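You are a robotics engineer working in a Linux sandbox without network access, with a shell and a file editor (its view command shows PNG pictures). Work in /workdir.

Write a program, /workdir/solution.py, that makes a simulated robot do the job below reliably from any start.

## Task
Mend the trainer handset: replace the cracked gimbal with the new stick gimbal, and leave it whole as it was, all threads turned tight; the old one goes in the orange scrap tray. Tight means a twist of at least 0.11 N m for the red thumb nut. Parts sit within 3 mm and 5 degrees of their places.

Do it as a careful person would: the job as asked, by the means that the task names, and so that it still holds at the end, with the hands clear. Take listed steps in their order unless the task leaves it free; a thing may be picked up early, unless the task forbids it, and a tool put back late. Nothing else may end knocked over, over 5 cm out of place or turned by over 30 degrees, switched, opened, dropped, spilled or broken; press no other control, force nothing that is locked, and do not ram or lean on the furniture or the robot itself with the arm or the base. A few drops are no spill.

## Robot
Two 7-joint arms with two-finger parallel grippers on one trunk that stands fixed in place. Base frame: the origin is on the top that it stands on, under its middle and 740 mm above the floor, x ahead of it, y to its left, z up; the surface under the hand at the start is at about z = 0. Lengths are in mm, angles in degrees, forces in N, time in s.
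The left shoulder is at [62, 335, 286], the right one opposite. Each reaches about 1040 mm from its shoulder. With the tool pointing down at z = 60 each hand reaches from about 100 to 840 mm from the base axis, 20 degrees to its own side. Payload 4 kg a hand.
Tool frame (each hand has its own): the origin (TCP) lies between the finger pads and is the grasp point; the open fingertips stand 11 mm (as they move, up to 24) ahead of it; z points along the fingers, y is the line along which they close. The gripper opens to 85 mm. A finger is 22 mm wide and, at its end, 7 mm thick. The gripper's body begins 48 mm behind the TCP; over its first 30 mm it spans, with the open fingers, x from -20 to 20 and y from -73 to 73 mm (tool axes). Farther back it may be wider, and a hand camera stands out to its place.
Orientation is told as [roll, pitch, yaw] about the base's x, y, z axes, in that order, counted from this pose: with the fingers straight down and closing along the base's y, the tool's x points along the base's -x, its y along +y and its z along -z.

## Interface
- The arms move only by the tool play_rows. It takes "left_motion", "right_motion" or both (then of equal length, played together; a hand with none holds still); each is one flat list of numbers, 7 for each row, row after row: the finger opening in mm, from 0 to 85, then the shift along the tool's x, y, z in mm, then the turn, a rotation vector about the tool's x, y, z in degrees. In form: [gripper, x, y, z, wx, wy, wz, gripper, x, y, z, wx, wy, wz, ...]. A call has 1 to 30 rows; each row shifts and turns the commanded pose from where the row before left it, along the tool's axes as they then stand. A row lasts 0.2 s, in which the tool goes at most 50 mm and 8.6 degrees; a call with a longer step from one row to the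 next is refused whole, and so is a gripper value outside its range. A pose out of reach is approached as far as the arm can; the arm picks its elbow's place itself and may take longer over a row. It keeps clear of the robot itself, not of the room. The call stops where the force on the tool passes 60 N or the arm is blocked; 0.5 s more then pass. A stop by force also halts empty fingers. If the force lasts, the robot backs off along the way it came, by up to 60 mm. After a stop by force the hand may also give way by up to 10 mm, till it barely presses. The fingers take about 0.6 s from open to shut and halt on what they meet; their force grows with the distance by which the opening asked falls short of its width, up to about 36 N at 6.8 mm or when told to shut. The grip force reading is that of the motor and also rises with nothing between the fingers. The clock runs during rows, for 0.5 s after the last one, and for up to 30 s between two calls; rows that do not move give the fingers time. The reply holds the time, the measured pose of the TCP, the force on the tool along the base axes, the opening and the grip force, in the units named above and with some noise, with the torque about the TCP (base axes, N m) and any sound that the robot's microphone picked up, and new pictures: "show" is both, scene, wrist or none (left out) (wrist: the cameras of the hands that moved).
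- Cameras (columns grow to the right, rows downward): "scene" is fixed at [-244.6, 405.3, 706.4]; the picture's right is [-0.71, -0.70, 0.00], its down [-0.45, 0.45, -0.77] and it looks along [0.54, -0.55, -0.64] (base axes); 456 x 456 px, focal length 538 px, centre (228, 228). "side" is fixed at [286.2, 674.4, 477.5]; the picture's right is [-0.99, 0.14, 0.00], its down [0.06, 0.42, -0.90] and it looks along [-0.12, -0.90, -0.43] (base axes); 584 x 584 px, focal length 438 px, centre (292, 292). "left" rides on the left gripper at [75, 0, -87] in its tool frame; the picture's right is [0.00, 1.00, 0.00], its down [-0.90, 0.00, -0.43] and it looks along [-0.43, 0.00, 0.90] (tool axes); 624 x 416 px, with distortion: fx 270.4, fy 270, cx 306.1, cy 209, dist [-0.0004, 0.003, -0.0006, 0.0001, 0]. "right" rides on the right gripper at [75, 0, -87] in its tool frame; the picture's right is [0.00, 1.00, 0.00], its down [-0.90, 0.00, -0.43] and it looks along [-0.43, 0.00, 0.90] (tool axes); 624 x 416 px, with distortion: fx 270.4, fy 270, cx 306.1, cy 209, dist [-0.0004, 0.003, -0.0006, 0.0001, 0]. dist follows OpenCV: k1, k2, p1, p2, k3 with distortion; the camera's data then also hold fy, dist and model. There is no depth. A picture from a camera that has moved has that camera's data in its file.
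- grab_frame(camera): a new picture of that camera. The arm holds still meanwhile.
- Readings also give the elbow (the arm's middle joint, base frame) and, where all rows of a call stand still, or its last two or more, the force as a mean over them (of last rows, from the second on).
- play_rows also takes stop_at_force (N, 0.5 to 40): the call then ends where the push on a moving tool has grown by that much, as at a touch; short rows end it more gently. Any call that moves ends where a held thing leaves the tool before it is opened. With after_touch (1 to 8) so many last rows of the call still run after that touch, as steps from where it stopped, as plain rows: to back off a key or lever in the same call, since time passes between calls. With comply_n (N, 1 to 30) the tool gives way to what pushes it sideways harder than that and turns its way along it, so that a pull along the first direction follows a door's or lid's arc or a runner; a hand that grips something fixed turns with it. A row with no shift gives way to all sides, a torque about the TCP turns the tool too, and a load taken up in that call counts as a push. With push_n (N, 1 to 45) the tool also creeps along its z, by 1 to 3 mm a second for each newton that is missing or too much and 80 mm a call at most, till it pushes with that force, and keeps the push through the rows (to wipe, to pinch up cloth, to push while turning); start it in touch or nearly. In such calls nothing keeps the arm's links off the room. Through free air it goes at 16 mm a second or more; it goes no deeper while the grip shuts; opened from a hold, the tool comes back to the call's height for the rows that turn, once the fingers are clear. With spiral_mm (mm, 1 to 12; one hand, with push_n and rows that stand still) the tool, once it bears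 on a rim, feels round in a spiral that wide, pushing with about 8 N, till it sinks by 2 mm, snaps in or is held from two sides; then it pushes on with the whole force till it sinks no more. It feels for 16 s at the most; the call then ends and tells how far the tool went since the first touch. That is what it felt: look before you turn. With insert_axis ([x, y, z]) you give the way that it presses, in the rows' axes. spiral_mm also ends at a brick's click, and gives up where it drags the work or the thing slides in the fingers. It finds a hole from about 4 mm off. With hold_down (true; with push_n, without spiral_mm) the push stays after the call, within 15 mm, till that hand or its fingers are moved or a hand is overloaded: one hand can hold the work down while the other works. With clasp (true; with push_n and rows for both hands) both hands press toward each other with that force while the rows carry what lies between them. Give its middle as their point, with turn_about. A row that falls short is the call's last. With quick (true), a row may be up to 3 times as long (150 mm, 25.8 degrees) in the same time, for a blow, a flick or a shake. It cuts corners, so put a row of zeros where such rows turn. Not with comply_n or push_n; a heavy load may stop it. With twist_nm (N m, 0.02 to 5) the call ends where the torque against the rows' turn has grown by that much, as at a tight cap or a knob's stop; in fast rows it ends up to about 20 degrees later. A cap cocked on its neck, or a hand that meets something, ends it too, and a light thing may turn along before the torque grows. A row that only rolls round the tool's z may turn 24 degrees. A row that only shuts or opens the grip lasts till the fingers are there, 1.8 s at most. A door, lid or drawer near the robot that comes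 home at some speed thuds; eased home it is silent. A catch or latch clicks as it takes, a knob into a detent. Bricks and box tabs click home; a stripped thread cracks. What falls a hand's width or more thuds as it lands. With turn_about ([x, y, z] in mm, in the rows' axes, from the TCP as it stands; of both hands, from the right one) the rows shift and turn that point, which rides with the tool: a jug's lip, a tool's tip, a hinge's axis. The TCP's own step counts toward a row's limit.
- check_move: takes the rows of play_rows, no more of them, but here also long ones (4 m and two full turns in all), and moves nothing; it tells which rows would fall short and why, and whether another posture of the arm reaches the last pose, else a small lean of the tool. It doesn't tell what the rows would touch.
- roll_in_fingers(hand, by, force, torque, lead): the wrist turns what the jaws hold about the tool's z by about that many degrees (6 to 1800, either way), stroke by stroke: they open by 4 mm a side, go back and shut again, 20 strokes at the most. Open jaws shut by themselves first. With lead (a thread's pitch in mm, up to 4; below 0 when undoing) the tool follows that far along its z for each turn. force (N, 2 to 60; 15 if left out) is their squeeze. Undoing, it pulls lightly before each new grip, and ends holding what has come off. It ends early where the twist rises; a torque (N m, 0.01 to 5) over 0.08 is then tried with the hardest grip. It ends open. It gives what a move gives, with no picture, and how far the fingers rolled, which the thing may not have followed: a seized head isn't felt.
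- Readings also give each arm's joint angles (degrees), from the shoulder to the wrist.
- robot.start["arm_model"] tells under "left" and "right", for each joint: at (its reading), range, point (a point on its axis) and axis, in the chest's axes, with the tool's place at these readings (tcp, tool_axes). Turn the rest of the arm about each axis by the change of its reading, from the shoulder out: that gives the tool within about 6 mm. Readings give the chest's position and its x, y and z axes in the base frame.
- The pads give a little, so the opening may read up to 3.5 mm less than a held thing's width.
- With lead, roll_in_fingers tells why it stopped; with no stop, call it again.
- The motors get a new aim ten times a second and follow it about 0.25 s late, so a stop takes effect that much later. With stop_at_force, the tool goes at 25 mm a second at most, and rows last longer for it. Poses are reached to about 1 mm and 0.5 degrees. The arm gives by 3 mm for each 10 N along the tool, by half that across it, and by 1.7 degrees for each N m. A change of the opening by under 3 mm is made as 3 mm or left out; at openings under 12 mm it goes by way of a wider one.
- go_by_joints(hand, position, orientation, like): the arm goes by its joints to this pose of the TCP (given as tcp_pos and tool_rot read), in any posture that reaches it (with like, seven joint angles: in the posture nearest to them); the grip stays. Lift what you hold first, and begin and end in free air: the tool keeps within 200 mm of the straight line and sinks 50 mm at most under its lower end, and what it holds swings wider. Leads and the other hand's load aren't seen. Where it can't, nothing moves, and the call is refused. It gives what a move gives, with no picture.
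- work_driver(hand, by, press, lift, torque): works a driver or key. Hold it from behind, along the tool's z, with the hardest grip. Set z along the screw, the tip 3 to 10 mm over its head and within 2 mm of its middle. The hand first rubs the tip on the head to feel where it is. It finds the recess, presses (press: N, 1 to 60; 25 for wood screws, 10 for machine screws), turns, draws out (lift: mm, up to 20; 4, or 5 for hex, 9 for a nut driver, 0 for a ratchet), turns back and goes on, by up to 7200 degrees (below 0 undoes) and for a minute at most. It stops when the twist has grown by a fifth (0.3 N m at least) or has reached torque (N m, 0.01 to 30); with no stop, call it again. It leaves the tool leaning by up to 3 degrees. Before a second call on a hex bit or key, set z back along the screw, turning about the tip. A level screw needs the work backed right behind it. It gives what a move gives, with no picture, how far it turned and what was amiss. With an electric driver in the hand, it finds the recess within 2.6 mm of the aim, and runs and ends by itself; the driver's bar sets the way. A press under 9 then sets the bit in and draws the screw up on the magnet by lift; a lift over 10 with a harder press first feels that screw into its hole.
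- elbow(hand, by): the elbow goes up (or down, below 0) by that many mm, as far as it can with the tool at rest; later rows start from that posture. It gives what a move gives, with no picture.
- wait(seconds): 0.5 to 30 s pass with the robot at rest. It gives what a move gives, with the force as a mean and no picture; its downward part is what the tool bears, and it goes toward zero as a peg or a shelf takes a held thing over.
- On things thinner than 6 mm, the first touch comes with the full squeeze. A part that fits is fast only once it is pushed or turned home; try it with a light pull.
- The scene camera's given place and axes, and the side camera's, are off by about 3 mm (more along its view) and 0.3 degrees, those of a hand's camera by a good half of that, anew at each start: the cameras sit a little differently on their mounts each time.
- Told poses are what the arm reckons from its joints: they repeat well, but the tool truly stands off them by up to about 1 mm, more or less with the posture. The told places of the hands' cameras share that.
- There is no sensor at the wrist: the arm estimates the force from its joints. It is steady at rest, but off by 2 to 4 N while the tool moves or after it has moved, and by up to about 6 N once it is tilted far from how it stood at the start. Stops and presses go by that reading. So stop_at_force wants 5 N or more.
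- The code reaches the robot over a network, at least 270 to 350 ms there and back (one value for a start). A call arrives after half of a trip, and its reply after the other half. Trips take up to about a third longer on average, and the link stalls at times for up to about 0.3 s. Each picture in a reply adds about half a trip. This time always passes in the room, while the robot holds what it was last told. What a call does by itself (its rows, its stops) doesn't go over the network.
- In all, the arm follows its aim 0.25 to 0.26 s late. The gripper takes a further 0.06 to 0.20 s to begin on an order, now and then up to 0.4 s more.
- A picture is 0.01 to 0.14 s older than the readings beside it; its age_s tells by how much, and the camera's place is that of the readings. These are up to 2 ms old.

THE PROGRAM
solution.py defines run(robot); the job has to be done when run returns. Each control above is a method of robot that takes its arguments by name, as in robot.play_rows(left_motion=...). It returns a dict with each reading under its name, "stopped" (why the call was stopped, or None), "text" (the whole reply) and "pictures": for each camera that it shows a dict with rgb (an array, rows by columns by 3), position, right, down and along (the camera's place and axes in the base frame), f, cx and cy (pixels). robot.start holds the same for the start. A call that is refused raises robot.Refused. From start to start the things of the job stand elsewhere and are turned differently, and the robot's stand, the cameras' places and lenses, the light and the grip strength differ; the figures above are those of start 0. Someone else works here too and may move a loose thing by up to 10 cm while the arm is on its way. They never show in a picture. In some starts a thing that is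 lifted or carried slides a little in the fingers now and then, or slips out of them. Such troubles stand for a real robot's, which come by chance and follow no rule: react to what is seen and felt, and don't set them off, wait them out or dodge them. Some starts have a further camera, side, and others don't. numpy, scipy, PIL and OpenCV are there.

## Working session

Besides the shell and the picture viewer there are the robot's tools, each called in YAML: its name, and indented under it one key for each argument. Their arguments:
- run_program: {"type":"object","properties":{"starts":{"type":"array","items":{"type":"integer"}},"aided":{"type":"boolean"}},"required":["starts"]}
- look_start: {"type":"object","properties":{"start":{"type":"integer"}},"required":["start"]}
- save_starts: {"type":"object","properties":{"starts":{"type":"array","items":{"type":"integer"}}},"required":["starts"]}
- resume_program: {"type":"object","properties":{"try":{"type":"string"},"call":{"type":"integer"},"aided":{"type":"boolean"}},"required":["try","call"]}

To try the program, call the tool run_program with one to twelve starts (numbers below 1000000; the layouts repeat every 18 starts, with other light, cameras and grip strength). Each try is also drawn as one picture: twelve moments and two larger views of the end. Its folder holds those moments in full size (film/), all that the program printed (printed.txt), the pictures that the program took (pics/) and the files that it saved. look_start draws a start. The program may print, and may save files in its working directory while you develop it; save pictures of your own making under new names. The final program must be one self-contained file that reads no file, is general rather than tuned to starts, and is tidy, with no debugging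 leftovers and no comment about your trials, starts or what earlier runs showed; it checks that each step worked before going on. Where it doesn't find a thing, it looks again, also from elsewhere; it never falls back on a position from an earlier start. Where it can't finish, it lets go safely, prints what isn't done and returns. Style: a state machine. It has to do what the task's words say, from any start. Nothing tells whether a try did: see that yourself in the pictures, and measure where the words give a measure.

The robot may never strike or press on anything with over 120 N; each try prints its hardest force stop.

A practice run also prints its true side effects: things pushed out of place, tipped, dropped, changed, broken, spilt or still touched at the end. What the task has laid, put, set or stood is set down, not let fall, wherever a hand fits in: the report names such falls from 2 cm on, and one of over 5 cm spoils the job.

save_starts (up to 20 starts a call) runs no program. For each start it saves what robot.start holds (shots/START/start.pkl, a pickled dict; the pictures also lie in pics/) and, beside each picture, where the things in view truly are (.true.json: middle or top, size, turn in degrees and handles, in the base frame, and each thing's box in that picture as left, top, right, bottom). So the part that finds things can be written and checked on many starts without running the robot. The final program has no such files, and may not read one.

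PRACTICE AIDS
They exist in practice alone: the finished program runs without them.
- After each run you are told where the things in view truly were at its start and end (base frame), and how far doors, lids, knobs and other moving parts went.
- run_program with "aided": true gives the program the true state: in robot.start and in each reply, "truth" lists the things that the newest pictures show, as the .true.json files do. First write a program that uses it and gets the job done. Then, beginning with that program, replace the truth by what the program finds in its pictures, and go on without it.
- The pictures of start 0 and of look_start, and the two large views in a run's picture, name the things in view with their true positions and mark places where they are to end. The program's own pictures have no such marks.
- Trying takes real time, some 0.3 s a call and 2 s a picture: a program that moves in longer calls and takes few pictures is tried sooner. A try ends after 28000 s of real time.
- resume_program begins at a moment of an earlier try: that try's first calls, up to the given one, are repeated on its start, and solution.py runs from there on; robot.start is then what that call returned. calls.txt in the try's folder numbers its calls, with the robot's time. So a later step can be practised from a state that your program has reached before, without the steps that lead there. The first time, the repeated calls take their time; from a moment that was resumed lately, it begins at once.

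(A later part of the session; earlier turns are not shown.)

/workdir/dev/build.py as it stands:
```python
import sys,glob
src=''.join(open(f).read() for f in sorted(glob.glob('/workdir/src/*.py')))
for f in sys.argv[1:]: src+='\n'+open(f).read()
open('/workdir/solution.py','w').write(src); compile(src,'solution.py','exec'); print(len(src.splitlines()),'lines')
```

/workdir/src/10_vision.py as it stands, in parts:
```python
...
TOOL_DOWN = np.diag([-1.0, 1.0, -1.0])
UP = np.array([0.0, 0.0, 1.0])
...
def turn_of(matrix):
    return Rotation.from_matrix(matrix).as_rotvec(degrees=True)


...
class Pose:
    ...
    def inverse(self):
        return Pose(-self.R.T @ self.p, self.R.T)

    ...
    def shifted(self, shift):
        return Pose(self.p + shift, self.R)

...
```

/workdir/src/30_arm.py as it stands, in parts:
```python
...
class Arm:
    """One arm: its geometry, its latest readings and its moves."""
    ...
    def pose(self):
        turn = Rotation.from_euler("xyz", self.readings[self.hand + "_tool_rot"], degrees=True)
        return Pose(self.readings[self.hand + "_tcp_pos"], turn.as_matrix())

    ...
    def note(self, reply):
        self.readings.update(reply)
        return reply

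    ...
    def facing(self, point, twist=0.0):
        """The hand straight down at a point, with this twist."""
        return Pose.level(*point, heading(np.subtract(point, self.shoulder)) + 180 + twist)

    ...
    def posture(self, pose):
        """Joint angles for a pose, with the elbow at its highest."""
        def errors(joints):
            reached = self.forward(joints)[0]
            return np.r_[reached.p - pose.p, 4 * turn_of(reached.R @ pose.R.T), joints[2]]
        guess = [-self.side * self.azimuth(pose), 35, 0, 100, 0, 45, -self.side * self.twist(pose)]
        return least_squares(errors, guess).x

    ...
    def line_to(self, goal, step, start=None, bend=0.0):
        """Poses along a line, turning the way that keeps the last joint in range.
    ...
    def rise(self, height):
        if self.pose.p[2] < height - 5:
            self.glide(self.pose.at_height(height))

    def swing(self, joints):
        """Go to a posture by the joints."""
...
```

run_program:
  starts: [0,13,5]
  aided: true

```text
start 0: the program ran to its end; ended at 489 s after 260 calls; force stops 0; side effects: none; picture: runs/014_start0/film.png
truly, at the start (base frame, mm): blue handset body middle [265.0, -69.0, 27.0], turned -40.0 degrees; stick gimbal middle [221.0, -49.0, 40.0], turned -40.0 degrees; stick gimbal middle [85.0, 73.0, 26.0], turned 155.0 degrees; handset faceplate middle [257.0, -80.0, 48.0], turned -40.0 degrees; red thumb nut middle [224.0, -118.0, 48.0], turned -40.0 degrees; red thumb nut middle [290.0, -41.0, 48.0], turned -40.0 degrees; cracked gimbal middle [292.0, -110.0, 40.0], turned -40.0 degrees; orange scrap tray top [335.0, -306.0, 4.0], turned 101.0 degrees; leaflet middle [543.0, 10.0, 133.0], turned -91.0 degrees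; orange scrap tray middle [335.0, -306.0, 15.0], turned -79.0 degrees
truly, at the end (base frame, mm): blue handset body middle [265.0, -72.0, 27.0], turned -39.0 degrees; stick gimbal middle [220.0, -53.0, 40.0], turned -39.0 degrees; stick gimbal middle [85.0, 73.0, 26.0], turned 155.0 degrees; handset faceplate middle [256.0, -83.0, 48.0], turned -39.0 degrees; red thumb nut middle [490.0, -290.0, 7.0], turned -36.0 degrees; red thumb nut middle [289.0, -43.0, 48.0], turned -39.0 degrees; cracked gimbal middle [293.0, -112.0, 40.0], turned -39.0 degrees; orange scrap tray top [335.0, -306.0, 4.0], turned 101.0 degrees; leaflet middle [543.0, 10.0, 133.0], turned -91.0 degrees; orange scrap tray middle [335.0, -306.0, 15.0], turned -79.0 degrees
UNDO_NUTS: the thumb nut has moved
UNDO_NUTS: the handset is not where it was
UNDO_NUTS: the handset is not where it was
UNDO_NUTS: the handset is not where it was
UNDO_NUTS: the handset is not where it was
UNDO_NUTS: the handset is not where it was
UNDO_NUTS: the handset is not where it was
Not done: take the thumb nuts off; take the faceplate off; put the cracked gimbal in the scrap tray; fit the new gimbal; put the faceplate back; put the thumb nuts back and tighten them; leave the handset where it was; check the work
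sim 489 real 667 calls 260

start 13: the program ran to its end; ended at 982 s after 540 calls; force stops 0; side effects: none; picture: runs/014_start13/film.png
truly, at the start (base frame, mm): blue handset body middle [315.0, 60.0, 27.0], turned -73.0 degrees; stick gimbal middle [288.0, 101.0, 40.0], turned -73.0 degrees; stick gimbal middle [382.0, 284.0, 26.0], turned -69.0 degrees; handset faceplate middle [302.0, 56.0, 48.0], turned -73.0 degrees; red thumb nut middle [253.0, 41.0, 48.0], turned -73.0 degrees; red thumb nut middle [351.0, 71.0, 48.0], turned -73.0 degrees; cracked gimbal middle [316.0, 11.0, 40.0], turned -73.0 degrees; orange scrap tray top [186.0, -176.0, 4.0], turned 108.0 degrees; leaflet middle [606.0, 62.0, 133.0], turned -94.0 degrees; orange scrap tray middle [186.0, -176.0, 15.0], turned -72.0 degrees
truly, at the end (base frame, mm): blue handset body middle [311.0, 58.0, 27.0], turned -72.0 degrees; stick gimbal middle [283.0, 98.0, 40.0], turned -72.0 degrees; stick gimbal middle [312.0, 9.0, 40.0], turned 108.0 degrees; handset faceplate middle [445.0, 462.0, 10.0], turned -4.0 degrees; red thumb nut middle [326.0, -126.0, 7.0], turned -36.0 degrees; red thumb nut middle [416.0, -95.0, 7.0], turned -30.0 degrees; cracked gimbal middle [186.0, -177.0, 30.0], turned -72.0 degrees; orange scrap tray top [186.0, -176.0, 4.0], turned 108.0 degrees; orange scrap tray middle [186.0, -176.0, 15.0], turned -72.0 degrees; leaflet middle [606.0, 62.0, 133.0], turned -94.0 degrees
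UNDO_NUTS: the thumb nut is not where it was
UNDO_NUTS: the thumb nut has moved
SCRAP_OLD: the scrap tray is not where it was
FIT_NEW: the left hand was stopped: stopped in row 9 (left hand): the held thing left the tool; the commanded pose is now the measured one
FIT_NEW: the left hand was stopped: stopped in row 7 (left hand): the held thing left the tool; the commanded pose is now the measured one
FIT_NEW: the handset is not where it was
FIT_NEW: the handset is not where it was
FIT_NEW: the handset is not where it was
FIT_NEW: the new gimbal is not where it was
FIT_NEW: the handset is not where it was
Not done: fit the new gimbal; put the faceplate back; put the thumb nuts back and tighten them; leave the handset where it was; check the work
sim 982 real 1379 calls 540

start 5: the program ran to its end; ended at 1269 s after 678 calls; force stops 0; side effects: none; picture: runs/014_start5/film.png
truly, at the start (base frame, mm): blue handset body middle [289.0, 16.0, 27.0], turned -68.0 degrees; stick gimbal middle [259.0, 54.0, 40.0], turned -68.0 degrees; stick gimbal middle [120.0, 96.0, 26.0], turned -51.0 degrees; handset faceplate middle [276.0, 11.0, 48.0], turned -68.0 degrees; red thumb nut middle [229.0, -8.0, 48.0], turned -68.0 degrees; red thumb nut middle [324.0, 30.0, 48.0], turned -68.0 degrees; cracked gimbal middle [294.0, -33.0, 40.0], turned -68.0 degrees; orange scrap tray top [317.0, -227.0, 4.0], turned 87.0 degrees; leaflet middle [551.0, 115.0, 133.0], turned -86.0 degrees; orange scrap tray middle [317.0, -227.0, 15.0], turned -93.0 degrees
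truly, at the end (base frame, mm): blue handset body middle [297.0, 16.0, 27.0], turned -67.0 degrees; stick gimbal middle [267.0, 54.0, 40.0], turned -67.0 degrees; stick gimbal middle [304.0, -33.0, 40.0], turned -67.0 degrees; handset faceplate middle [285.0, 11.0, 48.0], turned -67.0 degrees; red thumb nut middle [476.0, -231.0, 7.0], turned -7.0 degrees; red thumb nut middle [10.0, 174.0, 7.0], turned 90.0 degrees; cracked gimbal middle [318.0, -227.0, 30.0], turned -93.0 degrees; orange scrap tray top [317.0, -227.0, 4.0], turned 87.0 degrees; orange scrap tray middle [317.0, -227.0, 15.0], turned -93.0 degrees; leaflet middle [551.0, 115.0, 133.0], turned -86.0 degrees
UNDO_NUTS: the handset is not where it was
UNDO_NUTS: the handset is not where it was
UNDO_NUTS: the handset is not where it was
UNDO_NUTS: the handset is not where it was
UNDO_NUTS: the handset is not where it was
UNDO_NUTS: the thumb nut is not where it was
FIT_PLATE: the handset is not where it was
FIT_PLATE: the faceplate has moved
FIT_PLATE: the handset is not where it was
FIT_PLATE: the handset is not where it was
FIT_PLATE: the handset is not where it was
FIT_PLATE: the handset is not where it was
FIT_PLATE: the handset is not where it was
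Not done: put the faceplate back; put the thumb nuts back and tighten them; leave the handset where it was; check the work
sim 1269 real 1639 calls 678
```

```bash
cd /workdir; head -150 runs/014_start0/log.txt | cut -c1-190
```

```text
   0.0 c0 ===== SURVEY real 0
   1.1 c1 . play l 2  [542.9, 2.9, 319.4] [-0.1, -0.1, -0.1] F [1.8, -0.7, 0.6] M -0.03 w 85.1 j3 -16 j7 141  
   2.3 c2 . play r 2  [420.6, -441.3, 320.4] [0.0, -0.1, 0.1] F [-0.5, -1.3, 1.4] M -0.11 w 85.1 j3 45 j7 -153  
  10.4 c3 . go_b l 0  [459.8, -32.4, 370.3] [-0.1, 0.0, 137.8] F [0.6, -1.3, 2.1] M 0.28 w 85.1 j3 1 j7 1  
  10.4 c4 look left
  10.4 c4    TRUE blue handset body [265.0, -69.0, 27.0] y-40.0 t0
  10.4 c4    TRUE stick gimbal [221.0, -49.0, 40.0] y-40.0 t0
  10.4 c4    TRUE stick gimbal [85.0, 73.0, 26.0] y155.0 t0
  10.4 c4    TRUE handset faceplate [257.0, -80.0, 48.0] y-40.0 t0
  10.4 c4    TRUE red thumb nut [224.0, -118.0, 48.0] y-40.0 t0
  10.4 c4    TRUE red thumb nut [290.0, -41.0, 48.0] y-40.0 t0
  10.4 c4    TRUE cracked gimbal [292.0, -110.0, 40.0] y-40.0 t0
  10.4 c4    TRUE orange scrap tray [335.0, -306.0, 15.0] y-79.0 t0
  13.6 c5 . go_b l 0  [370.1, 118.2, 660.6] [0.0, 33.1, 145.7] F [-0.4, -1.9, 1.5] M 0.38 w 85.1 j3 2 j7 -0  
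  13.6 c6 look left
  22.8 c7 . go_b r 0  [383.9, -358.9, 370.4] [0.0, 0.0, 174.7] F [0.1, -1.7, 1.0] M -0.08 w 85.1 j3 13 j7 0  
  22.8 c8 look right
  26.2 c9 . go_b r 0  [420.4, -439.3, 661.1] [0.1, 33.0, 162.8] F [0.7, -0.9, 1.2] M -0.15 w 85.1 j3 5 j7 -1  
  26.2 c10 look right
  26.2 c10 spot handset (.,.,.,.)
  26.2 c10 spot -> True
  26.2 c10 spot scrap tray (.,.,.,.)
  26.2 c10 spot -> True
  26.2 c10 spot new gimbal (.,.,.,.)
  26.2 c10 spot -> True
  26.2 c10 ===== MAKE_ROOM real 35
  26.2 c10 plan -> (74.19,left,<0.0 0.0 68.7 y90.0>,<295.0 175.0 -38.0 y-9.7>)
  26.2 c10 plan -> (55.96,right,<0.0 0.0 68.7 y-90.0>,<295.0 175.0 -38.0 y-27.5>)
  26.2 c10 ===== INSPECT real 36
  26.2 c10 travel right <256.7 -78.4 175.0 y92.0>
  26.2 c10  stow left
  42.2 c11  . go_b r 0  [256.9, -78.1, 174.2] [-0.1, -0.1, 92.0] F [-0.9, -1.1, 0.8] M 0.1 w 85.1 j3 -1 j7 -140  
  42.2 c12 look right
  42.2 c12 fit PLATE <256.4 -79.8 0.0 y-40.1> d [ 0.7 -1.3  0. ] [0.  0.  0.5] score 1.00 seen 1.00
  42.2 c12 travel right <256.7 -78.4 125.0 y-177.0>
  42.2 c12  stow left
  48.3 c13  . go_b r 0  [256.3, -79.0, 124.5] [0.2, -0.2, -177.2] F [0.5, 0.5, -0.3] M 0.12 w 85.1 j3 -1 j7 -49  
  48.3 c14 look right
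  48.3 c14 fit PLATE <255.7 -80.2 0.0 y-40.2> d [-0.3 -0.7  0. ] [ 0.   0.  -0.1] score 0.96 seen 1.00
  48.3 c14 travel right <256.7 -78.4 175.0 y-79.0>
  48.3 c14  stow left
  49.8 c15  . play r 1  [256.5, -78.6, 151.5] [0.1, -0.1, -177.2] F [1.0, -1.9, -0.4] M -0.05 w 85.1 j3 -1 j7 -49  
  55.8 c16  . go_b r 0  [256.6, -78.2, 175.4] [0.0, 0.0, -79.0] F [-1.2, 0.5, 0.1] M -0.14 w 85.1 j3 -1 j7 49  
  55.8 c17 look right
  55.8 c17 fit PLATE <256.7 -80.7 0.0 y-40.1> d [1.1 0.2 0. ] [0.  0.  0.1] score 1.00 seen 1.00
  55.8 c17 travel right <256.7 -78.4 125.0 y12.0>
  55.8 c17  stow left
  61.8 c18  . go_b r 0  [256.5, -78.5, 125.0] [-0.1, 0.0, 11.8] F [-0.5, -0.2, 0.2] M 0.12 w 85.1 j3 -4 j7 138  
  61.8 c19 look right
  61.8 c19 fit PLATE <257.0 -79.8 0.0 y-40.2> d [-0.4  1.   0. ] [ 0.   0.  -0.1] score 1.00 seen 1.00
  61.8 c19 calibrate [-0.38, -0.97, -0.27, -0.12, 0.07, 0.06] <256.4 -80.1 0.0 y-40.2>
  61.8 c19 damage 0.000
  61.8 c19 damage 0.000
  61.8 c19 damage 0.000
  61.8 c19 damage 0.000
  61.8 c19 damage 0.214
  61.8 c19 damage 0.069
  61.8 c19 damage 0.159
  61.8 c19 damage 0.185
  61.8 c19 ===== UNDO_NUTS real 71
  61.8 c19 plan -> (31.17,right,<0.0 0.0 68.7 y-90.0>,<295.0 175.0 -38.0 y-27.0>)
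  61.8 c19 unscrew thumb nut
  61.8 c19  approach right thumb nut <0.0 0.0 27.3 y-87.5>
  61.8 c19   travel right <223.5 -119.1 150.0 y-127.8>
  61.8 c19    stow left
  63.6 c20    . play r 1  [256.8, -78.3, 150.7] [0.0, -0.1, 11.8] F [0.2, -0.8, 0.6] M -0.14 w 85.1 j3 -5 j7 138  
  71.7 c21    . go_b r 0  [223.4, -119.4, 149.8] [0.0, -0.1, -127.6] F [-0.3, 1.0, 0.2] M 0.04 w 85.1 j3 1 j7 1  
  73.1 c22   . play r 1  [223.4, -119.4, 149.7] [0.0, -0.1, -127.6] F [-0.2, 1.1, 0.2] M 0.04 w 31.9 j3 1 j7 1  
  73.1 c23   look right
  73.1 c23   fit PLATE <256.3 -80.1 0.0 y-40.3> d [-0.1 -0.1  0. ] [ 0.  0. -0.] score 0.98 seen 1.00
  76.8 c24   . play r 12 [12] [223.5, -118.9, 90.9] [0.0, -0.2, -128.0] F [0.2, -2.4, -0.3] M 0.12 w 31.9 j3 1 j7 0  
  77.8 c25   . play r 1 [12] [223.6, -118.8, 91.1] [0.1, 0.4, -128.0] F [0.2, -1.7, -0.5] M 0.15 w 31.9 j3 1 j7 0  
  79.0 c26   . play r 1 [12] [223.1, -119.2, 90.0] [0.0, -0.1, -127.5] F [1.2, -1.4, 0.4] M 0.1 w 31.9 j3 0 j7 1  
  80.0 c27   . play r 1 [12] [223.4, -119.2, 90.1] [0.0, -0.2, -128.0] F [0.2, -0.8, -0.2] M 0.07 w 31.9 j3 1 j7 0  
  80.0 c28   look right
  80.0 c28   fit PLATE <256.4 -79.9 0.0 y-40.2> d [-0.1  0.3  0. ] [0. 0. 0.] score 0.95 seen 0.93
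  81.6 c29   . play r 1 [12] [223.5, -118.9, 90.2] [0.1, 0.2, -127.7] F [-0.2, -0.6, 0.4] M 0.08 w 31.9 j3 1 j7 1  
  83.5 c30   . play r 5 [12] [223.6, -118.9, 67.9] [0.1, 0.1, -127.7] F [0.7, 0.2, 0.3] M 0.11 w 31.9 j3 0 j7 1  
  84.5 c31   . play r 1 [12] [224.4, -118.5, 68.8] [-0.3, -0.1, -127.8] F [-0.6, 0.0, 0.1] M 0.12 w 31.9 j3 -0 j7 1  
  85.5 c32   . play r 1 [12] [222.3, -119.2, 68.7] [-0.3, -0.1, -127.7] F [-1.4, 1.0, -0.2] M -0.03 w 31.9 j3 0 j7 1  
  86.5 c33   . play r 1 [12] [223.8, -118.7, 67.7] [0.2, -0.2, -127.7] F [-1.1, 0.2, -0.7] M 0.04 w 31.9 j3 1 j7 0  
  86.5 c33  turn_nut thumb nut -140.00 280.00
  87.6 c34   . play r 1  [223.8, -118.8, 67.8] [0.2, -0.1, -127.8] F [-1.0, 0.2, -0.7] M 0.05 w 31.9 j3 1 j7 0  
  87.6 c35   look right
  87.6 c35   fit PLATE <256.4 -80.1 0.0 y-40.3> d [ 0.  -0.2  0. ] [ 0.  0. -0.] score 0.93 seen 0.86
  91.4 c36   . play r 12  [223.1, -119.1, 68.6] [-0.2, 0.0, 91.9] F [0.8, -0.2, 0.7] M -0.02 w 31.9 j3 40 j7 -97  
  92.4 c37   . play r 1 [12] [223.2, -119.1, 68.5] [-0.2, 0.0, 92.2] F [0.9, -0.1, 0.8] M -0.01 w 31.9 j3 39 j7 -97  
  93.7 c38   . play r 1  [223.7, -118.3, 68.5] [-0.3, -0.1, 92.7] F [-1.2, 0.0, 4.6] M -0.04 w 22.0 j3 39 j7 -97  
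  99.4 c39   . play r 24  [223.7, -118.9, 68.8] [0.0, -0.2, 12.4] F [1.5, 0.4, -1.2] M 0.02 w 22.0 j3 -40 j7 94  
  99.4 c39  turn_nut -> (280.04,None)
  99.4 c39  turn_nut thumb nut -140.00 280.00
 101.1 c40   . play r 1  [223.5, -119.0, 68.7] [0.0, -0.2, 12.5] F [-0.9, -0.6, -1.5] M 0.02 w 31.7 j3 -40 j7 94  
 101.1 c41   look right
 101.1 c41      TRUE blue handset body [265.0, -70.0, 27.0] y-40.0 t0
 101.1 c41      TRUE stick gimbal [221.0, -50.0, 40.0] y-40.0 t0
 101.1 c41      TRUE handset faceplate [256.0, -80.0, 48.0] y-40.0 t0
 101.1 c41      TRUE red thumb nut [223.0, -119.0, 49.0] y-120.0 t0
 101.1 c41      TRUE red thumb nut [289.0, -41.0, 48.0] y-40.0 t0
 101.1 c41   fit PLATE <256.5 -80.1 0.0 y-40.2> d [0.1 0.1 0. ] [0.  0.  0.1] score 0.97 seen 0.58
 107.2 c42   . play r 24  [223.5, -119.9, 68.1] [0.4, -0.3, 91.7] F [1.1, -0.6, 0.3] M -0.08 w 31.7 j3 38 j7 -97  
 108.3 c43   . play r 1 [12] [223.3, -118.3, 69.2] [0.1, 0.0, 92.5] F [0.0, -1.3, 0.0] M 0.02 w 31.7 j3 38 j7 -98  
 109.3 c44   . play r 1 [12] [223.7, -119.8, 68.0] [-0.2, 0.3, 92.1] F [-1.8, -2.4, -0.7] M 0.02 w 31.7 j3 38 j7 -99  
 110.3 c45   . play r 1 [12] [223.7, -118.5, 69.0] [0.2, -0.1, 92.1] F [-1.2, -2.8, 2.0] M 0.03 w 31.7 j3 38 j7 -98  
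 111.4 c46   . play r 1 [12] [223.7, -119.9, 69.0] [0.2, -0.1, 92.1] F [-0.9, -1.6, 1.9] M 0.08 w 31.7 j3 38 j7 -98  
 112.6 c47   . play r 1  [223.3, -119.7, 69.2] [-0.1, 0.3, 92.1] F [-1.8, -1.0, 2.4] M -0.06 w 21.1 j3 39 j7 -99  
 118.3 c48   . play r 24  [223.6, -119.3, 69.7] [0.0, 0.2, 12.9] F [-1.3, -2.7, 3.8] M 0.02 w 20.5 j3 -41 j7 95  
 118.3 c48  turn_nut -> (280.87,None)
 118.3 c48  turn_nut thumb nut -140.00 280.00
 120.0 c49   . play r 1  [223.6, -119.3, 69.6] [0.0, 0.3, 13.1] F [0.9, -0.8, -0.1] M 0.0 w 32.3 j3 -41 j7 96  
 120.0 c50   look right
 120.0 c50      TRUE red thumb nut [224.0, -119.0, 50.0] y170.0 t0
 120.0 c50      TRUE cracked gimbal [293.0, -110.0, 40.0] y-40.0 t0
 120.0 c50   fit PLATE <256.8 -80.7 0.0 y-40.1> d [ 0.6 -0.3  0. ] [0.  0.  0.1] score 0.99 seen 0.57
 126.2 c51   . play r 24  [224.3, -119.0, 68.6] [-0.3, -0.2, 91.3] F [1.3, -0.9, 0.8] M 0.17 w 32.3 j3 38 j7 -99  
 127.3 c52   . play r 1 [12] [223.7, -119.9, 70.4] [0.1, 0.1, 92.3] F [1.3, -0.3, -0.3] M 0.02 w 32.3 j3 38 j7 -99  
 128.3 c53   . play r 1 [12] [223.9, -119.9, 69.2] [0.1, 0.2, 92.3] F [0.7, -0.6, 0.1] M 0.12 w 32.3 j3 38 j7 -99  
 129.3 c54   . play r 1 [12] [224.7, -119.6, 69.2] [-0.3, -0.2, 91.8] F [1.0, -0.9, -0.2] M 0.08 w 32.3 j3 38 j7 -99  
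 130.3 c55   . play r 1 [12] [224.2, -119.9, 69.3] [0.2, -0.2, 92.1] F [2.6, -0.1, -0.4] M 0.09 w 32.3 j3 38 j7 -98  
 131.8 c56   . play r 1  [223.8, -119.9, 70.5] [0.2, -0.2, 92.1] F [1.5, -0.4, 0.5] M -0.06 w 21.1 j3 38 j7 -98  
 137.5 c57   . play r 24  [223.2, -119.5, 70.6] [0.2, 0.0, 12.3] F [-2.6, 0.1, 5.6] M -0.02 w 20.5 j3 -42 j7 94  
 137.5 c57  turn_nut -> (280.26,None)
 137.5 c57  turn_nut thumb nut -140.00 280.00
 139.3 c58   . play r 1  [223.2, -119.6, 70.5] [0.2, 0.1, 12.5] F [-0.1, 0.5, -0.3] M -0.11 w 32.3 j3 -42 j7 95  
 139.3 c59   look right
 139.3 c59      TRUE red thumb nut [224.0, -119.0, 50.0] y80.0 t0
 139.3 c59   fit PLATE <256.7 -80.7 0.0 y-40.1> d [-0.  -0.1  0. ] [ 0.  0. -0.] score 0.99 seen 0.60
 145.5 c60   . play r 24  [224.5, -119.7, 68.1] [-0.2, 0.1, 91.6] F [1.5, -1.4, -2.2] M 0.12 w 32.3 j3 38 j7 -99  
 146.6 c61   . play r 1 [12] [224.5, -120.1, 71.0] [-0.2, 0.1, 91.8] F [0.1, -1.4, -1.0] M -0.02 w 32.3 j3 39 j7 -100  
 147.6 c62   . play r 1 [12] [223.7, -119.1, 69.9] [0.5, 0.1, 92.4] F [-0.2, -1.1, -1.0] M 0.03 w 32.3 j3 38 j7 -98  
 148.7 c63   . play r 1 [12] [224.1, -120.1, 69.8] [-0.2, 0.1, 92.4] F [0.3, -0.9, -0.8] M 0.06 w 32.3 j3 38 j7 -99  
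 149.8 c64   . play r 1 [12] [223.5, -119.4, 70.7] [0.0, -0.2, 91.8] F [0.9, -2.1, 0.1] M 0.05 w 32.3 j3 38 j7 -99  
 151.2 c65   . play r 1  [223.6, -119.6, 70.9] [0.1, -0.3, 91.8] F [1.2, -1.0, 2.1] M 0.12 w 21.6 j3 38 j7 -99  
 157.0 c66   . play r 24  [223.1, -119.7, 71.0] [0.1, -0.2, 12.6] F [-0.5, 3.1, 1.4] M 0.11 w 20.5 j3 -41 j7 94  
 157.0 c66  turn_nut -> (280.33,None)
 157.0 c66  turn_nut thumb nut -140.00 280.00
 158.7 c67   . play r 1  [223.1, -119.8, 70.9] [0.0, -0.1, 12.7] F [0.9, 0.0, -1.0] M 0.13 w 32.3 j3 -41 j7 94  
 158.7 c68   look right
 158.7 c68      TRUE red thumb nut [224.0, -119.0, 51.0] y-10.0 t0
 158.7 c68      TRUE cracked gimbal [292.0, -111.0, 40.0] y-40.0 t0
 158.7 c68   fit PLATE <256.7 -80.8 0.0 y-40.0> d [ 0. -0.  0.] [0.  0.  0.1] score 0.97 seen 0.60
 164.9 c69   . play r 24  [224.6, -119.7, 69.3] [0.0, 0.2, 91.3] F [1.4, -2.1, -0.8] M 0.0 w 32.3 j3 38 j7 -100  
 165.9 c70   . play r 1 [12] [224.0, -120.0, 71.4] [0.0, 0.1, 92.3] F [-0.2, -2.1, -1.1] M 0.0 w 32.3 j3 38 j7 -100  
 166.9 c71   . play r 1 [12] [223.7, -120.4, 71.3] [0.0, 0.2, 92.4] F [-0.1, -2.3, -1.0] M -0.01 w 32.3 j3 38 j7 -100  
 168.0 c72   . play r 1 [12] [223.8, -119.6, 70.4] [0.0, -0.4, 91.5] F [0.6, -1.6, 0.3] M 0.0 w 32.3 j3 37 j7 -99  
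 169.1 c73   . play r 1 [12] [224.2, -119.7, 70.3] [-0.3, 0.0, 92.1] F [0.4, -1.5, -0.4] M 0.03 w 32.3 j3 37 j7 -100  
 170.5 c74   . play r 1  [223.7, -119.6, 70.3] [0.1, 0.3, 92.1] F [-0.6, 0.3, 0.3] M 0.09 w 21.6 j3 38 j7 -100  
 176.2 c75   . play r 24  [223.9, -120.8, 71.0] [0.2, 0.1, 12.6] F [-1.1, -2.7, -0.4] M 0.06 w 20.5 j3 -42 j7 95  
 176.2 c75  turn_nut -> (280.93,None)
 176.2 c75  turn_nut thumb nut -140.00 280.00
 177.8 c76   . play r 1  [224.5, -120.1, 70.9] [0.3, -0.1, 12.4] F [0.1, -1.7, 0.4] M 0.1 w 32.3 j3 -41 j7 95  
```

```bash
cd /workdir; ls runs/014_start0 | head -20; sed -n 24,34p runs/014_start0/calls.txt | cut -c1-400; grep -n -B12 -A3 '!!' runs/014_start0/log.txt | cut -c1-170 | head -90
```

```text
calls.txt
film
film.png
log.txt
pics
printed.txt
solution.py
state_0000_survey.pkl
state_0010_inspect.pkl
state_0010_make_room.pkl
state_0019_undo_nuts.pkl
state_0126_undo_nuts.pkl
state_0150_undo_nuts.pkl
state_0172_undo_nuts.pkl
state_0194_undo_nuts.pkl
state_0216_undo_nuts.pkl
state_0239_undo_nuts.pkl
24 76.8 s play_rows
25 77.8 s play_rows
26 79.0 s play_rows
27 80.0 s play_rows
28 80.4 s grab_frame
29 81.6 s play_rows
30 83.5 s play_rows
31 84.5 s play_rows
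32 85.5 s play_rows
33 86.5 s play_rows
34 87.6 s play_rows
240- 277.0 c122    . play r 13 [6] [491.1, -289.5, 27.0] [0.1, 0.2, -174.8] F [-0.4, -2.4, 1.8] M 0.21 w 22.0 j3 8 j7 9 STOP stopped in row 13 (right hand): the force on 
241- 277.0 c122   lower -> -0.60
242- 277.0 c122   release <490.0 -290.0 -0.0 y-86.1>
243- 278.4 c123    . play r 1  [491.2, -289.5, 26.9] [0.1, 0.2, -174.8] F [-0.1, -2.3, 1.3] M 0.21 w 31.7 j3 8 j7 9  
244- 280.1 c124    . play r 4  [490.7, -289.4, 49.6] [0.1, 0.3, -174.8] F [-0.8, -1.2, -2.3] M -0.05 w 31.7 j3 8 j7 8  
245- 281.8 c125    . play r 4  [490.3, -289.5, 149.7] [0.1, 0.5, -174.7] F [0.6, -1.3, 0.3] M -0.08 w 31.7 j3 10 j7 6  
246- 281.8 c126   look right
247- 281.8 c126      TRUE handset faceplate [256.0, -83.0, 48.0] y-39.0 t0
248- 281.8 c126      TRUE red thumb nut [490.0, -290.0, 7.0] y-36.0 t0
249- 281.8 c126   fit NUT <489.2 -290.3 0.0 y-95.2> d [ 0.2 -0.8  0. ] [ 0.   0.  -9.1] score 0.69 seen 1.00
250- 281.8 c126   spot thumb nut (.) [ 490. -290.   -0.] 140.00
251- 281.8 c126   spot -> True
252: 281.8 c126   !! the thumb nut has moved
253: 281.8 c126  !! the thumb nut has moved
254- 281.8 c126 recover
255- 281.8 c126 ===== UNDO_NUTS real 432
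256- 281.8 c126 plan -> (30.97,right,<0.0 0.0 68.7 y-90.0>,<265.0 175.0 -38.0 y-22.9>)
--
274- 300.1 c138   . play r 1 [12] [288.8, -43.4, 91.3] [-0.1, 0.2, -128.7] F [-0.4, -1.9, 0.6] M -0.07 w 31.7 j3 -0 j7 0  
275- 301.2 c139   . play r 1 [12] [287.8, -44.4, 89.8] [-0.1, 0.1, -128.7] F [-0.1, -1.4, -0.9] M -0.05 w 31.7 j3 -0 j7 0  
276- 303.1 c140   . play r 5 [12] [289.4, -43.5, 67.8] [-0.2, -0.1, -128.3] F [1.1, -0.6, 0.6] M 0.16 w 31.7 j3 -0 j7 0  
277- 304.1 c141   . play r 1 [12] [288.7, -44.0, 68.2] [0.3, -0.1, -128.3] F [0.1, -0.3, 1.5] M 0.03 w 31.7 j3 0 j7 -0  
278- 305.2 c142   . play r 1 [12] [288.5, -44.0, 68.2] [-0.2, -0.1, -128.3] F [1.3, -0.1, 0.7] M -0.02 w 31.7 j3 -0 j7 0  
279- 306.2 c143   . play r 1 [12] [288.6, -44.1, 69.3] [-0.2, -0.1, -128.8] F [-0.8, -0.4, 0.6] M 0.06 w 31.7 j3 -0 j7 0  
280- 306.2 c143  turn_nut thumb nut -140.00 280.00
281- 307.2 c144   . play r 1  [288.6, -44.2, 69.1] [-0.2, -0.1, -128.8] F [-0.9, -0.5, 0.7] M 0.06 w 31.7 j3 -0 j7 0  
282- 307.2 c145   look right
283- 307.2 c145   fit PLATE <256.1 -83.9 0.0 y-38.8> d [ 0.1 -0.4  0. ] [0.  0.  0.4] score 0.40 seen 0.23
284- 307.2 c145   spot handset (.) [256.3 -83.5   0. ] 140.00
285- 307.2 c145   spot -> False
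286: 307.2 c145   !! the handset is not where it was
287: 307.2 c145  !! the handset is not where it was
288- 307.2 c145 recover
289- 309.1 c146  . play r 1  [288.5, -44.1, 69.2] [0.3, -0.1, -128.8] F [-0.6, 0.0, 0.1] M 0.01 w 43.6 j3 0 j7 -1  
290- 310.5 c147  . play r 3  [288.4, -44.8, 149.9] [0.3, 0.0, -128.8] F [1.1, 0.1, -0.2] M -0.11 w 43.6 j3 -0 j7 -1  
--
316- 334.5 c160   . play r 1 [12] [289.0, -44.1, 90.6] [0.0, 0.1, -128.3] F [-0.6, -1.4, -0.9] M 0.11 w 31.7 j3 -1 j7 -0  
317- 335.5 c161   . play r 1 [12] [288.9, -44.2, 90.5] [0.0, 0.0, -128.3] F [-0.6, -1.4, -0.9] M 0.12 w 31.7 j3 -1 j7 -0  
318- 336.6 c162   . play r 1 [12] [288.0, -43.4, 90.5] [0.0, 0.0, -128.3] F [-0.7, -0.9, -0.8] M 0.08 w 31.7 j3 -1 j7 -0  
319- 337.6 c163   . play r 1 [12] [288.8, -44.5, 90.4] [0.0, 0.0, -128.3] F [-0.4, -0.5, -0.5] M 0.09 w 31.7 j3 -1 j7 -0  
320- 339.4 c164   . play r 5 [12] [288.2, -43.8, 67.9] [0.0, 0.0, -128.3] F [-0.5, 0.9, -0.9] M 0.15 w 31.7 j3 -1 j7 -0  
321- 340.5 c165   . play r 1 [12] [288.4, -43.6, 68.3] [0.0, 0.1, -128.3] F [-0.5, 0.9, -0.9] M 0.15 w 31.7 j3 -1 j7 -0  
322- 340.5 c165  turn_nut thumb nut -140.00 280.00
323- 341.6 c166   . play r 1  [288.3, -43.6, 68.2] [0.0, 0.0, -128.3] F [-0.5, 0.9, -0.9] M 0.15 w 31.7 j3 -1 j7 -0  
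324- 341.6 c167   look right
325- 341.6 c167   fit PLATE <256.2 -83.8 0.0 y-38.8> d [ 0.2 -0.3  0. ] [0.  0.  0.4] score 0.42 seen 0.23
326- 341.6 c167   spot handset (.) [256.3 -83.4   0. ] 140.00
327- 341.6 c167   spot -> False
328: 341.6 c167   !! the handset is not where it was
329: 341.6 c167  !! the handset is not where it was
330- 341.6 c167 recover
331- 343.5 c168  . play r 1  [288.3, -43.6, 68.2] [0.0, 0.0, -128.3] F [-0.5, 0.9, -0.9] M 0.15 w 43.6 j3 -1 j7 -0  
332- 344.9 c169  . play r 3  [288.6, -43.5, 151.1] [0.0, -0.1, -128.3] F [0.2, -1.5, 0.0] M -0.09 w 43.6 j3 -2 j7 -0  
--
358- 368.9 c182   . play r 1 [12] [288.7, -44.8, 91.1] [0.0, 0.1, -128.2] F [0.2, -0.5, -0.4] M 0.08 w 31.7 j3 -1 j7 0  
359- 369.9 c183   . play r 1 [12] [287.7, -44.3, 89.8] [0.0, 0.1, -128.2] F [0.0, -0.5, 0.3] M 0.1 w 31.7 j3 -1 j7 0  
360- 371.0 c184   . play r 1 [12] [287.8, -44.2, 90.0] [0.0, 0.1, -128.2] F [0.0, -0.4, 0.3] M 0.11 w 31.7 j3 -1 j7 0  
361- 372.0 c185   . play r 1 [12] [288.8, -44.5, 90.1] [-0.1, -0.4, -128.2] F [1.0, -1.1, 0.3] M 0.07 w 31.7 j3 -1 j7 0  
362- 373.9 c186   . play r 5 [12] [288.3, -44.1, 68.5] [0.0, 0.1, -128.7] F [-0.4, -0.6, 0.3] M 0.22 w 31.7 j3 -0 j7 -0  
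363- 374.9 c187   . play r 1 [12] [288.1, -44.0, 68.3] [0.0, 0.1, -128.2] F [-0.5, 0.0, 0.3] M 0.18 w 31.7 j3 -1 j7 0  
364- 374.9 c187  turn_nut thumb nut -140.00 280.00
365- 375.9 c188   . play r 1  [288.1, -44.1, 68.3] [0.0, 0.1, -128.2] F [-0.5, 0.0, 0.2] M 0.17 w 31.7 j3 -1 j7 -0  
366- 375.9 c189   look right
367- 375.9 c189   fit PLATE <256.1 -83.8 0.0 y-39.0> d [0.1 0.1 0. ] [0.  0.  0.2] score 0.38 seen 0.23
368- 375.9 c189   spot handset (.) [256.  -83.8   0. ] 140.00
369- 375.9 c189   spot -> False
370: 375.9 c189   !! the handset is not where it was
371: 375.9 c189  !! the handset is not where it was
372- 375.9 c189 recover
373- 377.8 c190  . play r 1  [288.1, -44.0, 68.3] [0.0, 0.1, -128.2] F [-0.5, 0.0, 0.2] M 0.18 w 43.6 j3 -1 j7 -0  
374- 379.3 c191  . play r 3  [287.8, -44.2, 150.4] [0.0, 0.2, -128.2] F [0.0, -0.8, 0.4] M -0.13 w 43.6 j3 -1 j7 -0  
--
400- 403.5 c204   . play r 1 [12] [288.6, -43.0, 91.4] [0.3, -0.1, -128.2] F [-0.2, -0.7, 0.1] M -0.01 w 31.7 j3 -1 j7 -1  
401- 404.6 c205   . play r 1 [12] [288.0, -44.4, 90.1] [-0.1, -0.1, -128.2] F [0.4, -0.7, 0.1] M 0.1 w 31.7 j3 -1 j7 -0  
402- 406.4 c206   . play r 5 [12] [288.4, -44.5, 67.4] [-0.1, -0.1, -128.2] F [0.0, -1.2, 0.6] M 0.2 w 31.7 j3 -1 j7 -0  
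403- 407.4 c207   . play r 1 [12] [288.2, -44.3, 69.2] [-0.1, 0.0, -128.2] F [-0.8, -0.9, 0.4] M 0.04 w 31.7 j3 -1 j7 -0  
404- 408.8 c208   . play r 1 [12] [289.2, -43.8, 68.2] [0.2, 0.2, -128.3] F [0.9, -1.5, -0.3] M -0.08 w 31.7 j3 -1 j7 -1  
405- 409.9 c209   . play r 1 [12] [287.2, -43.9, 67.6] [0.2, 0.1, -128.3] F [0.3, -1.5, -0.2] M 0.01 w 31.7 j3 -1 j7 -1  
406- 409.9 c209  turn_nut thumb nut -140.00 280.00
407- 410.9 c210   . play r 1  [288.1, -44.3, 67.6] [0.2, 0.1, -128.3] F [0.1, -1.5, -0.4] M -0.03 w 31.7 j3 -1 j7 -1  
408- 410.9 c211   look right
409- 410.9 c211   fit PLATE <256.0 -83.7 0.0 y-38.9> d [-0.2 -0.2  0. ] [0.  0.  0.2] score 0.40 seen 0.23
410- 410.9 c211   spot handset (.) [256.2 -83.7   0. ] 140.00
411- 410.9 c211   spot -> False
412: 410.9 c211   !! the handset is not where it was
413: 410.9 c211  !! the handset is not where it was
414- 410.9 c211 recover
415- 413.0 c212  . play r 1  [288.1, -44.2, 67.7] [0.2, 0.1, -128.3] F [0.1, -1.5, -0.4] M -0.03 w 43.6 j3 -1 j7 -1  
416- 414.7 c213  . play r 3  [288.2, -44.2, 150.4] [0.2, 0.3, -128.3] F [0.6, -0.8, -0.6] M -0.09 w 43.6 j3 -2 j7 -1  
--
```

```bash
cd /workdir; cat > dev/x_ctl.py <<'EOF'

def run(robot):
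    np.set_printoptions(suppress=True,precision=2,linewidth=200)
    rd=dict(robot.start); a=Arm(robot,'left',rd); a.rise(330)
    goal=a.facing([330,200,150]); a.swing(a.posture(goal)); cmd=[goal]
    def go(poses,**k):
        rows=[]
        for p in poses:
            st=cmd[0].inverse()@p; rows+=[85,*(TOOL_DOWN@st.p),*(TOOL_DOWN@turn_of(st.R))]; cmd[0]=p
        a.note(robot.play_rows(left_motion=[float(v) for v in rows],**k))
        return np.r_[a.pose.p-cmd[0].p,turn_of(a.pose.R@cmd[0].R.T)]
    print('after swing',a.pose.p-goal.p)
    rng=np.random.default_rng(0)
    for name,step,tail,k in (('fast',11,0,{}),('slow',1.5,0,{}),('tail',5,5,{}),('guard',5,0,dict(stop_at_force=12))):
        E=[];E2=[]
        for i in range(10):
            g=goal.shifted(rng.normal(0,8,3)); go(a.line_to(g.shifted(22*UP),30,cmd[0]))
            E.append(go(a.line_to(g,step,cmd[0])+[g]*tail,**k)); E2.append(go([g]*5))
        print(name,'mean',np.mean(E,0),'sd',np.std(E,0),'| later mean',np.mean(E2,0)[:3],'sd',np.std(E2,0)[:3])
    print(np.array([go([cmd[0]]*3)[:3] for i in range(8)]).T)
    print(np.array([go([cmd[0].shifted([0.3,0,0])])[:3] for i in range(10)]).T)
    print(np.array([go([cmd[0].shifted([0,0,-1])])[:3] for i in range(10)]).T)
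    r=robot.play_rows(left_motion=[85,0,0,1,0,0,0]); print(r['text']); print([k for k in r])
EOF
python dev/build.py dev/x_ctl.py; ls runs/014_start13/pics | wc -l; grep -n '!!' runs/014_start13/log.txt | awk 'NR%2' | cut -c1-150
```

```text
1591 lines
192
258: 279.3 c133   !! the thumb nut is not where it was
459: 508.8 c253   !! the thumb nut has moved
550: 581.7 c300  !! the scrap tray is not where it was
681: 697.3 c371   !! the left hand was stopped: stopped in row 9 (left hand): the held thing left the tool; the commanded pose is now the measured one
728: 732.9 c395    !! the left hand was stopped: stopped in row 7 (left hand): the held thing left the tool; the commanded pose is now the measured on
730: 732.9 c395  !! the left hand was stopped: stopped in row 7 (left hand): the held thing left the tool; the commanded pose is now the measured one
785: 774.1 c421  !! the handset is not where it was
861: 831.0 c455  !! the handset is not where it was
935: 887.8 c489  !! the handset is not where it was
990: 929.3 c511   !! the new gimbal is not where it was
1043: 967.6 c535   !! the handset is not where it was
```

run_program:
  starts: [5]
  aided: true

```text
start 5: the program ran to its end; ended at 270 s after 150 calls; force stops 0; side effects: none; picture: runs/015_start5/film.png
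truly, at the start (base frame, mm): blue handset body middle [289.0, 16.0, 27.0], turned -68.0 degrees; stick gimbal middle [259.0, 54.0, 40.0], turned -68.0 degrees; stick gimbal middle [120.0, 96.0, 26.0], turned -51.0 degrees; handset faceplate middle [276.0, 11.0, 48.0], turned -68.0 degrees; red thumb nut middle [229.0, -8.0, 48.0], turned -68.0 degrees; red thumb nut middle [324.0, 30.0, 48.0], turned -68.0 degrees; cracked gimbal middle [294.0, -33.0, 40.0], turned -68.0 degrees; orange scrap tray top [317.0, -227.0, 4.0], turned 87.0 degrees; leaflet middle [551.0, 115.0, 133.0], turned -86.0 degrees; orange scrap tray middle [317.0, -227.0, 15.0], turned -93.0 degrees
truly, at the end (base frame, mm): blue handset body middle [289.0, 16.0, 27.0], turned -68.0 degrees; stick gimbal middle [259.0, 54.0, 40.0], turned -68.0 degrees; stick gimbal middle [120.0, 96.0, 26.0], turned -51.0 degrees; handset faceplate middle [276.0, 11.0, 48.0], turned -68.0 degrees; red thumb nut middle [229.0, -8.0, 48.0], turned -68.0 degrees; red thumb nut middle [324.0, 30.0, 48.0], turned -68.0 degrees; cracked gimbal middle [294.0, -33.0, 40.0], turned -68.0 degrees; orange scrap tray top [317.0, -227.0, 4.0], turned 87.0 degrees; leaflet middle [551.0, 115.0, 133.0], turned -86.0 degrees; orange scrap tray middle [317.0, -227.0, 15.0], turned -93.0 degrees
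after swing [0.3 0.1 0. ]
fast mean [-0.32  0.16 -0.02  0.1  -0.03 -0.27] sd [0.4  0.3  0.24 0.02 0.04 0.  ] | later mean [-0.19  0.08  0.19] sd [0.2  0.29 0.28]
slow mean [ 0.16  0.04 -2.73  0.09 -0.04 -0.25] sd [0.3  0.22 1.48 0.   0.   0.04] | later mean [ 0.2  -0.   -2.58] sd [0.27 0.2  1.46]
tail mean [ 0.24  0.19 -4.8   0.05 -0.12 -0.27] sd [0.1  0.21 0.24 0.01 0.03 0.  ] | later mean [ 0.23  0.2  -4.85] sd [0.1  0.22 0.23]
guard mean [ 0.2   0.42 -4.95  0.09 -0.04 -0.27] sd [0.17 0.31 0.3  0.02 0.04 0.  ] | later mean [ 0.3   0.37 -4.71] sd [0.17 0.28 0.18]
[[ 0.29  0.39  0.39  0.39  0.39  0.39  0.29  0.39]
 [ 0.25  0.25  0.25  0.25  0.25  0.25  0.25  0.25]
 [-4.92 -4.92 -4.92 -4.92 -4.92 -4.92 -4.92 -4.92]]
[[-0.01 -0.31  0.99  0.49  0.19  0.59  0.19 -0.11 -0.41  0.79]
 [ 0.25  0.25  0.35  0.25  0.25 -0.15 -0.05 -0.05 -0.05  0.15]
 [-4.92 -4.92 -4.82 -4.82 -4.92 -4.82 -4.92 -4.92 -4.92 -4.92]]
[[ 0.79  0.89  0.69  0.69  0.69  0.79  0.89  0.69  0.89  0.69]
 [-0.05 -0.05 -0.05  0.15  0.05 -0.05 -0.05  0.25  0.25  0.05]
 [-5.02 -5.02 -4.92 -5.12 -5.12 -5.42 -4.32 -4.32 -4.02 -4.22]]
t: 269.7
left_tcp_pos: [339.6, 206.9, 144.0]
left_tool_rot: [-0.1, 0.0, 154.0]
left_force: [0.0, 0.5, -1.4]
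left_torque: [-0.12, -0.11, -0.04]
left_grip_width: 85.1
left_finger_force: 0.1
left_joint angles: [23.2, 14.1, -0.5, 125.7, 0.3, 40.1, 2.0]
left_elbow: [157.0, 295.0, 694.1]
right_tcp_pos: [449.8, -305.3, 333.2]
right_tool_rot: [0.0, -0.1, 0.0]
right_force: [-0.3, 0.2, 0.4]
right_torque: [-0.04, -0.06, -0.01]
right_grip_width: 85.1
right_finger_force: 0.0
right_joint angles: [-47.2, 33.5, -86.2, 87.6, 33.5, 89.8, 141.7]
right_elbow: [206.0, -504.0, 640.2]
left joints allow a turn about the tool's z of: [260.0, -270.0]
chest position: [0.1, 0.1, 285.7]
chest axes: [[1.0, 0.0, 0.0], [0.0, 1.0, 0.0], [0.0, 0.0, 1.0]]
['stopped', 'text', 't', 'left_tcp_pos', 'left_tool_rot', 'left_force', 'left_torque', 'left_grip_width', 'left_finger_force', 'left_joint angles', 'left_elbow', 'right_tcp_pos', 'right_tool_rot', 'right_force', 'right_torque', 'right_grip_width', 'right_finger_force', 'right_joint angles', 'right_elbow', "left joints allow a turn about the tool's z of", 'chest position', 'chest axes', 'truth', 'pictures']
```

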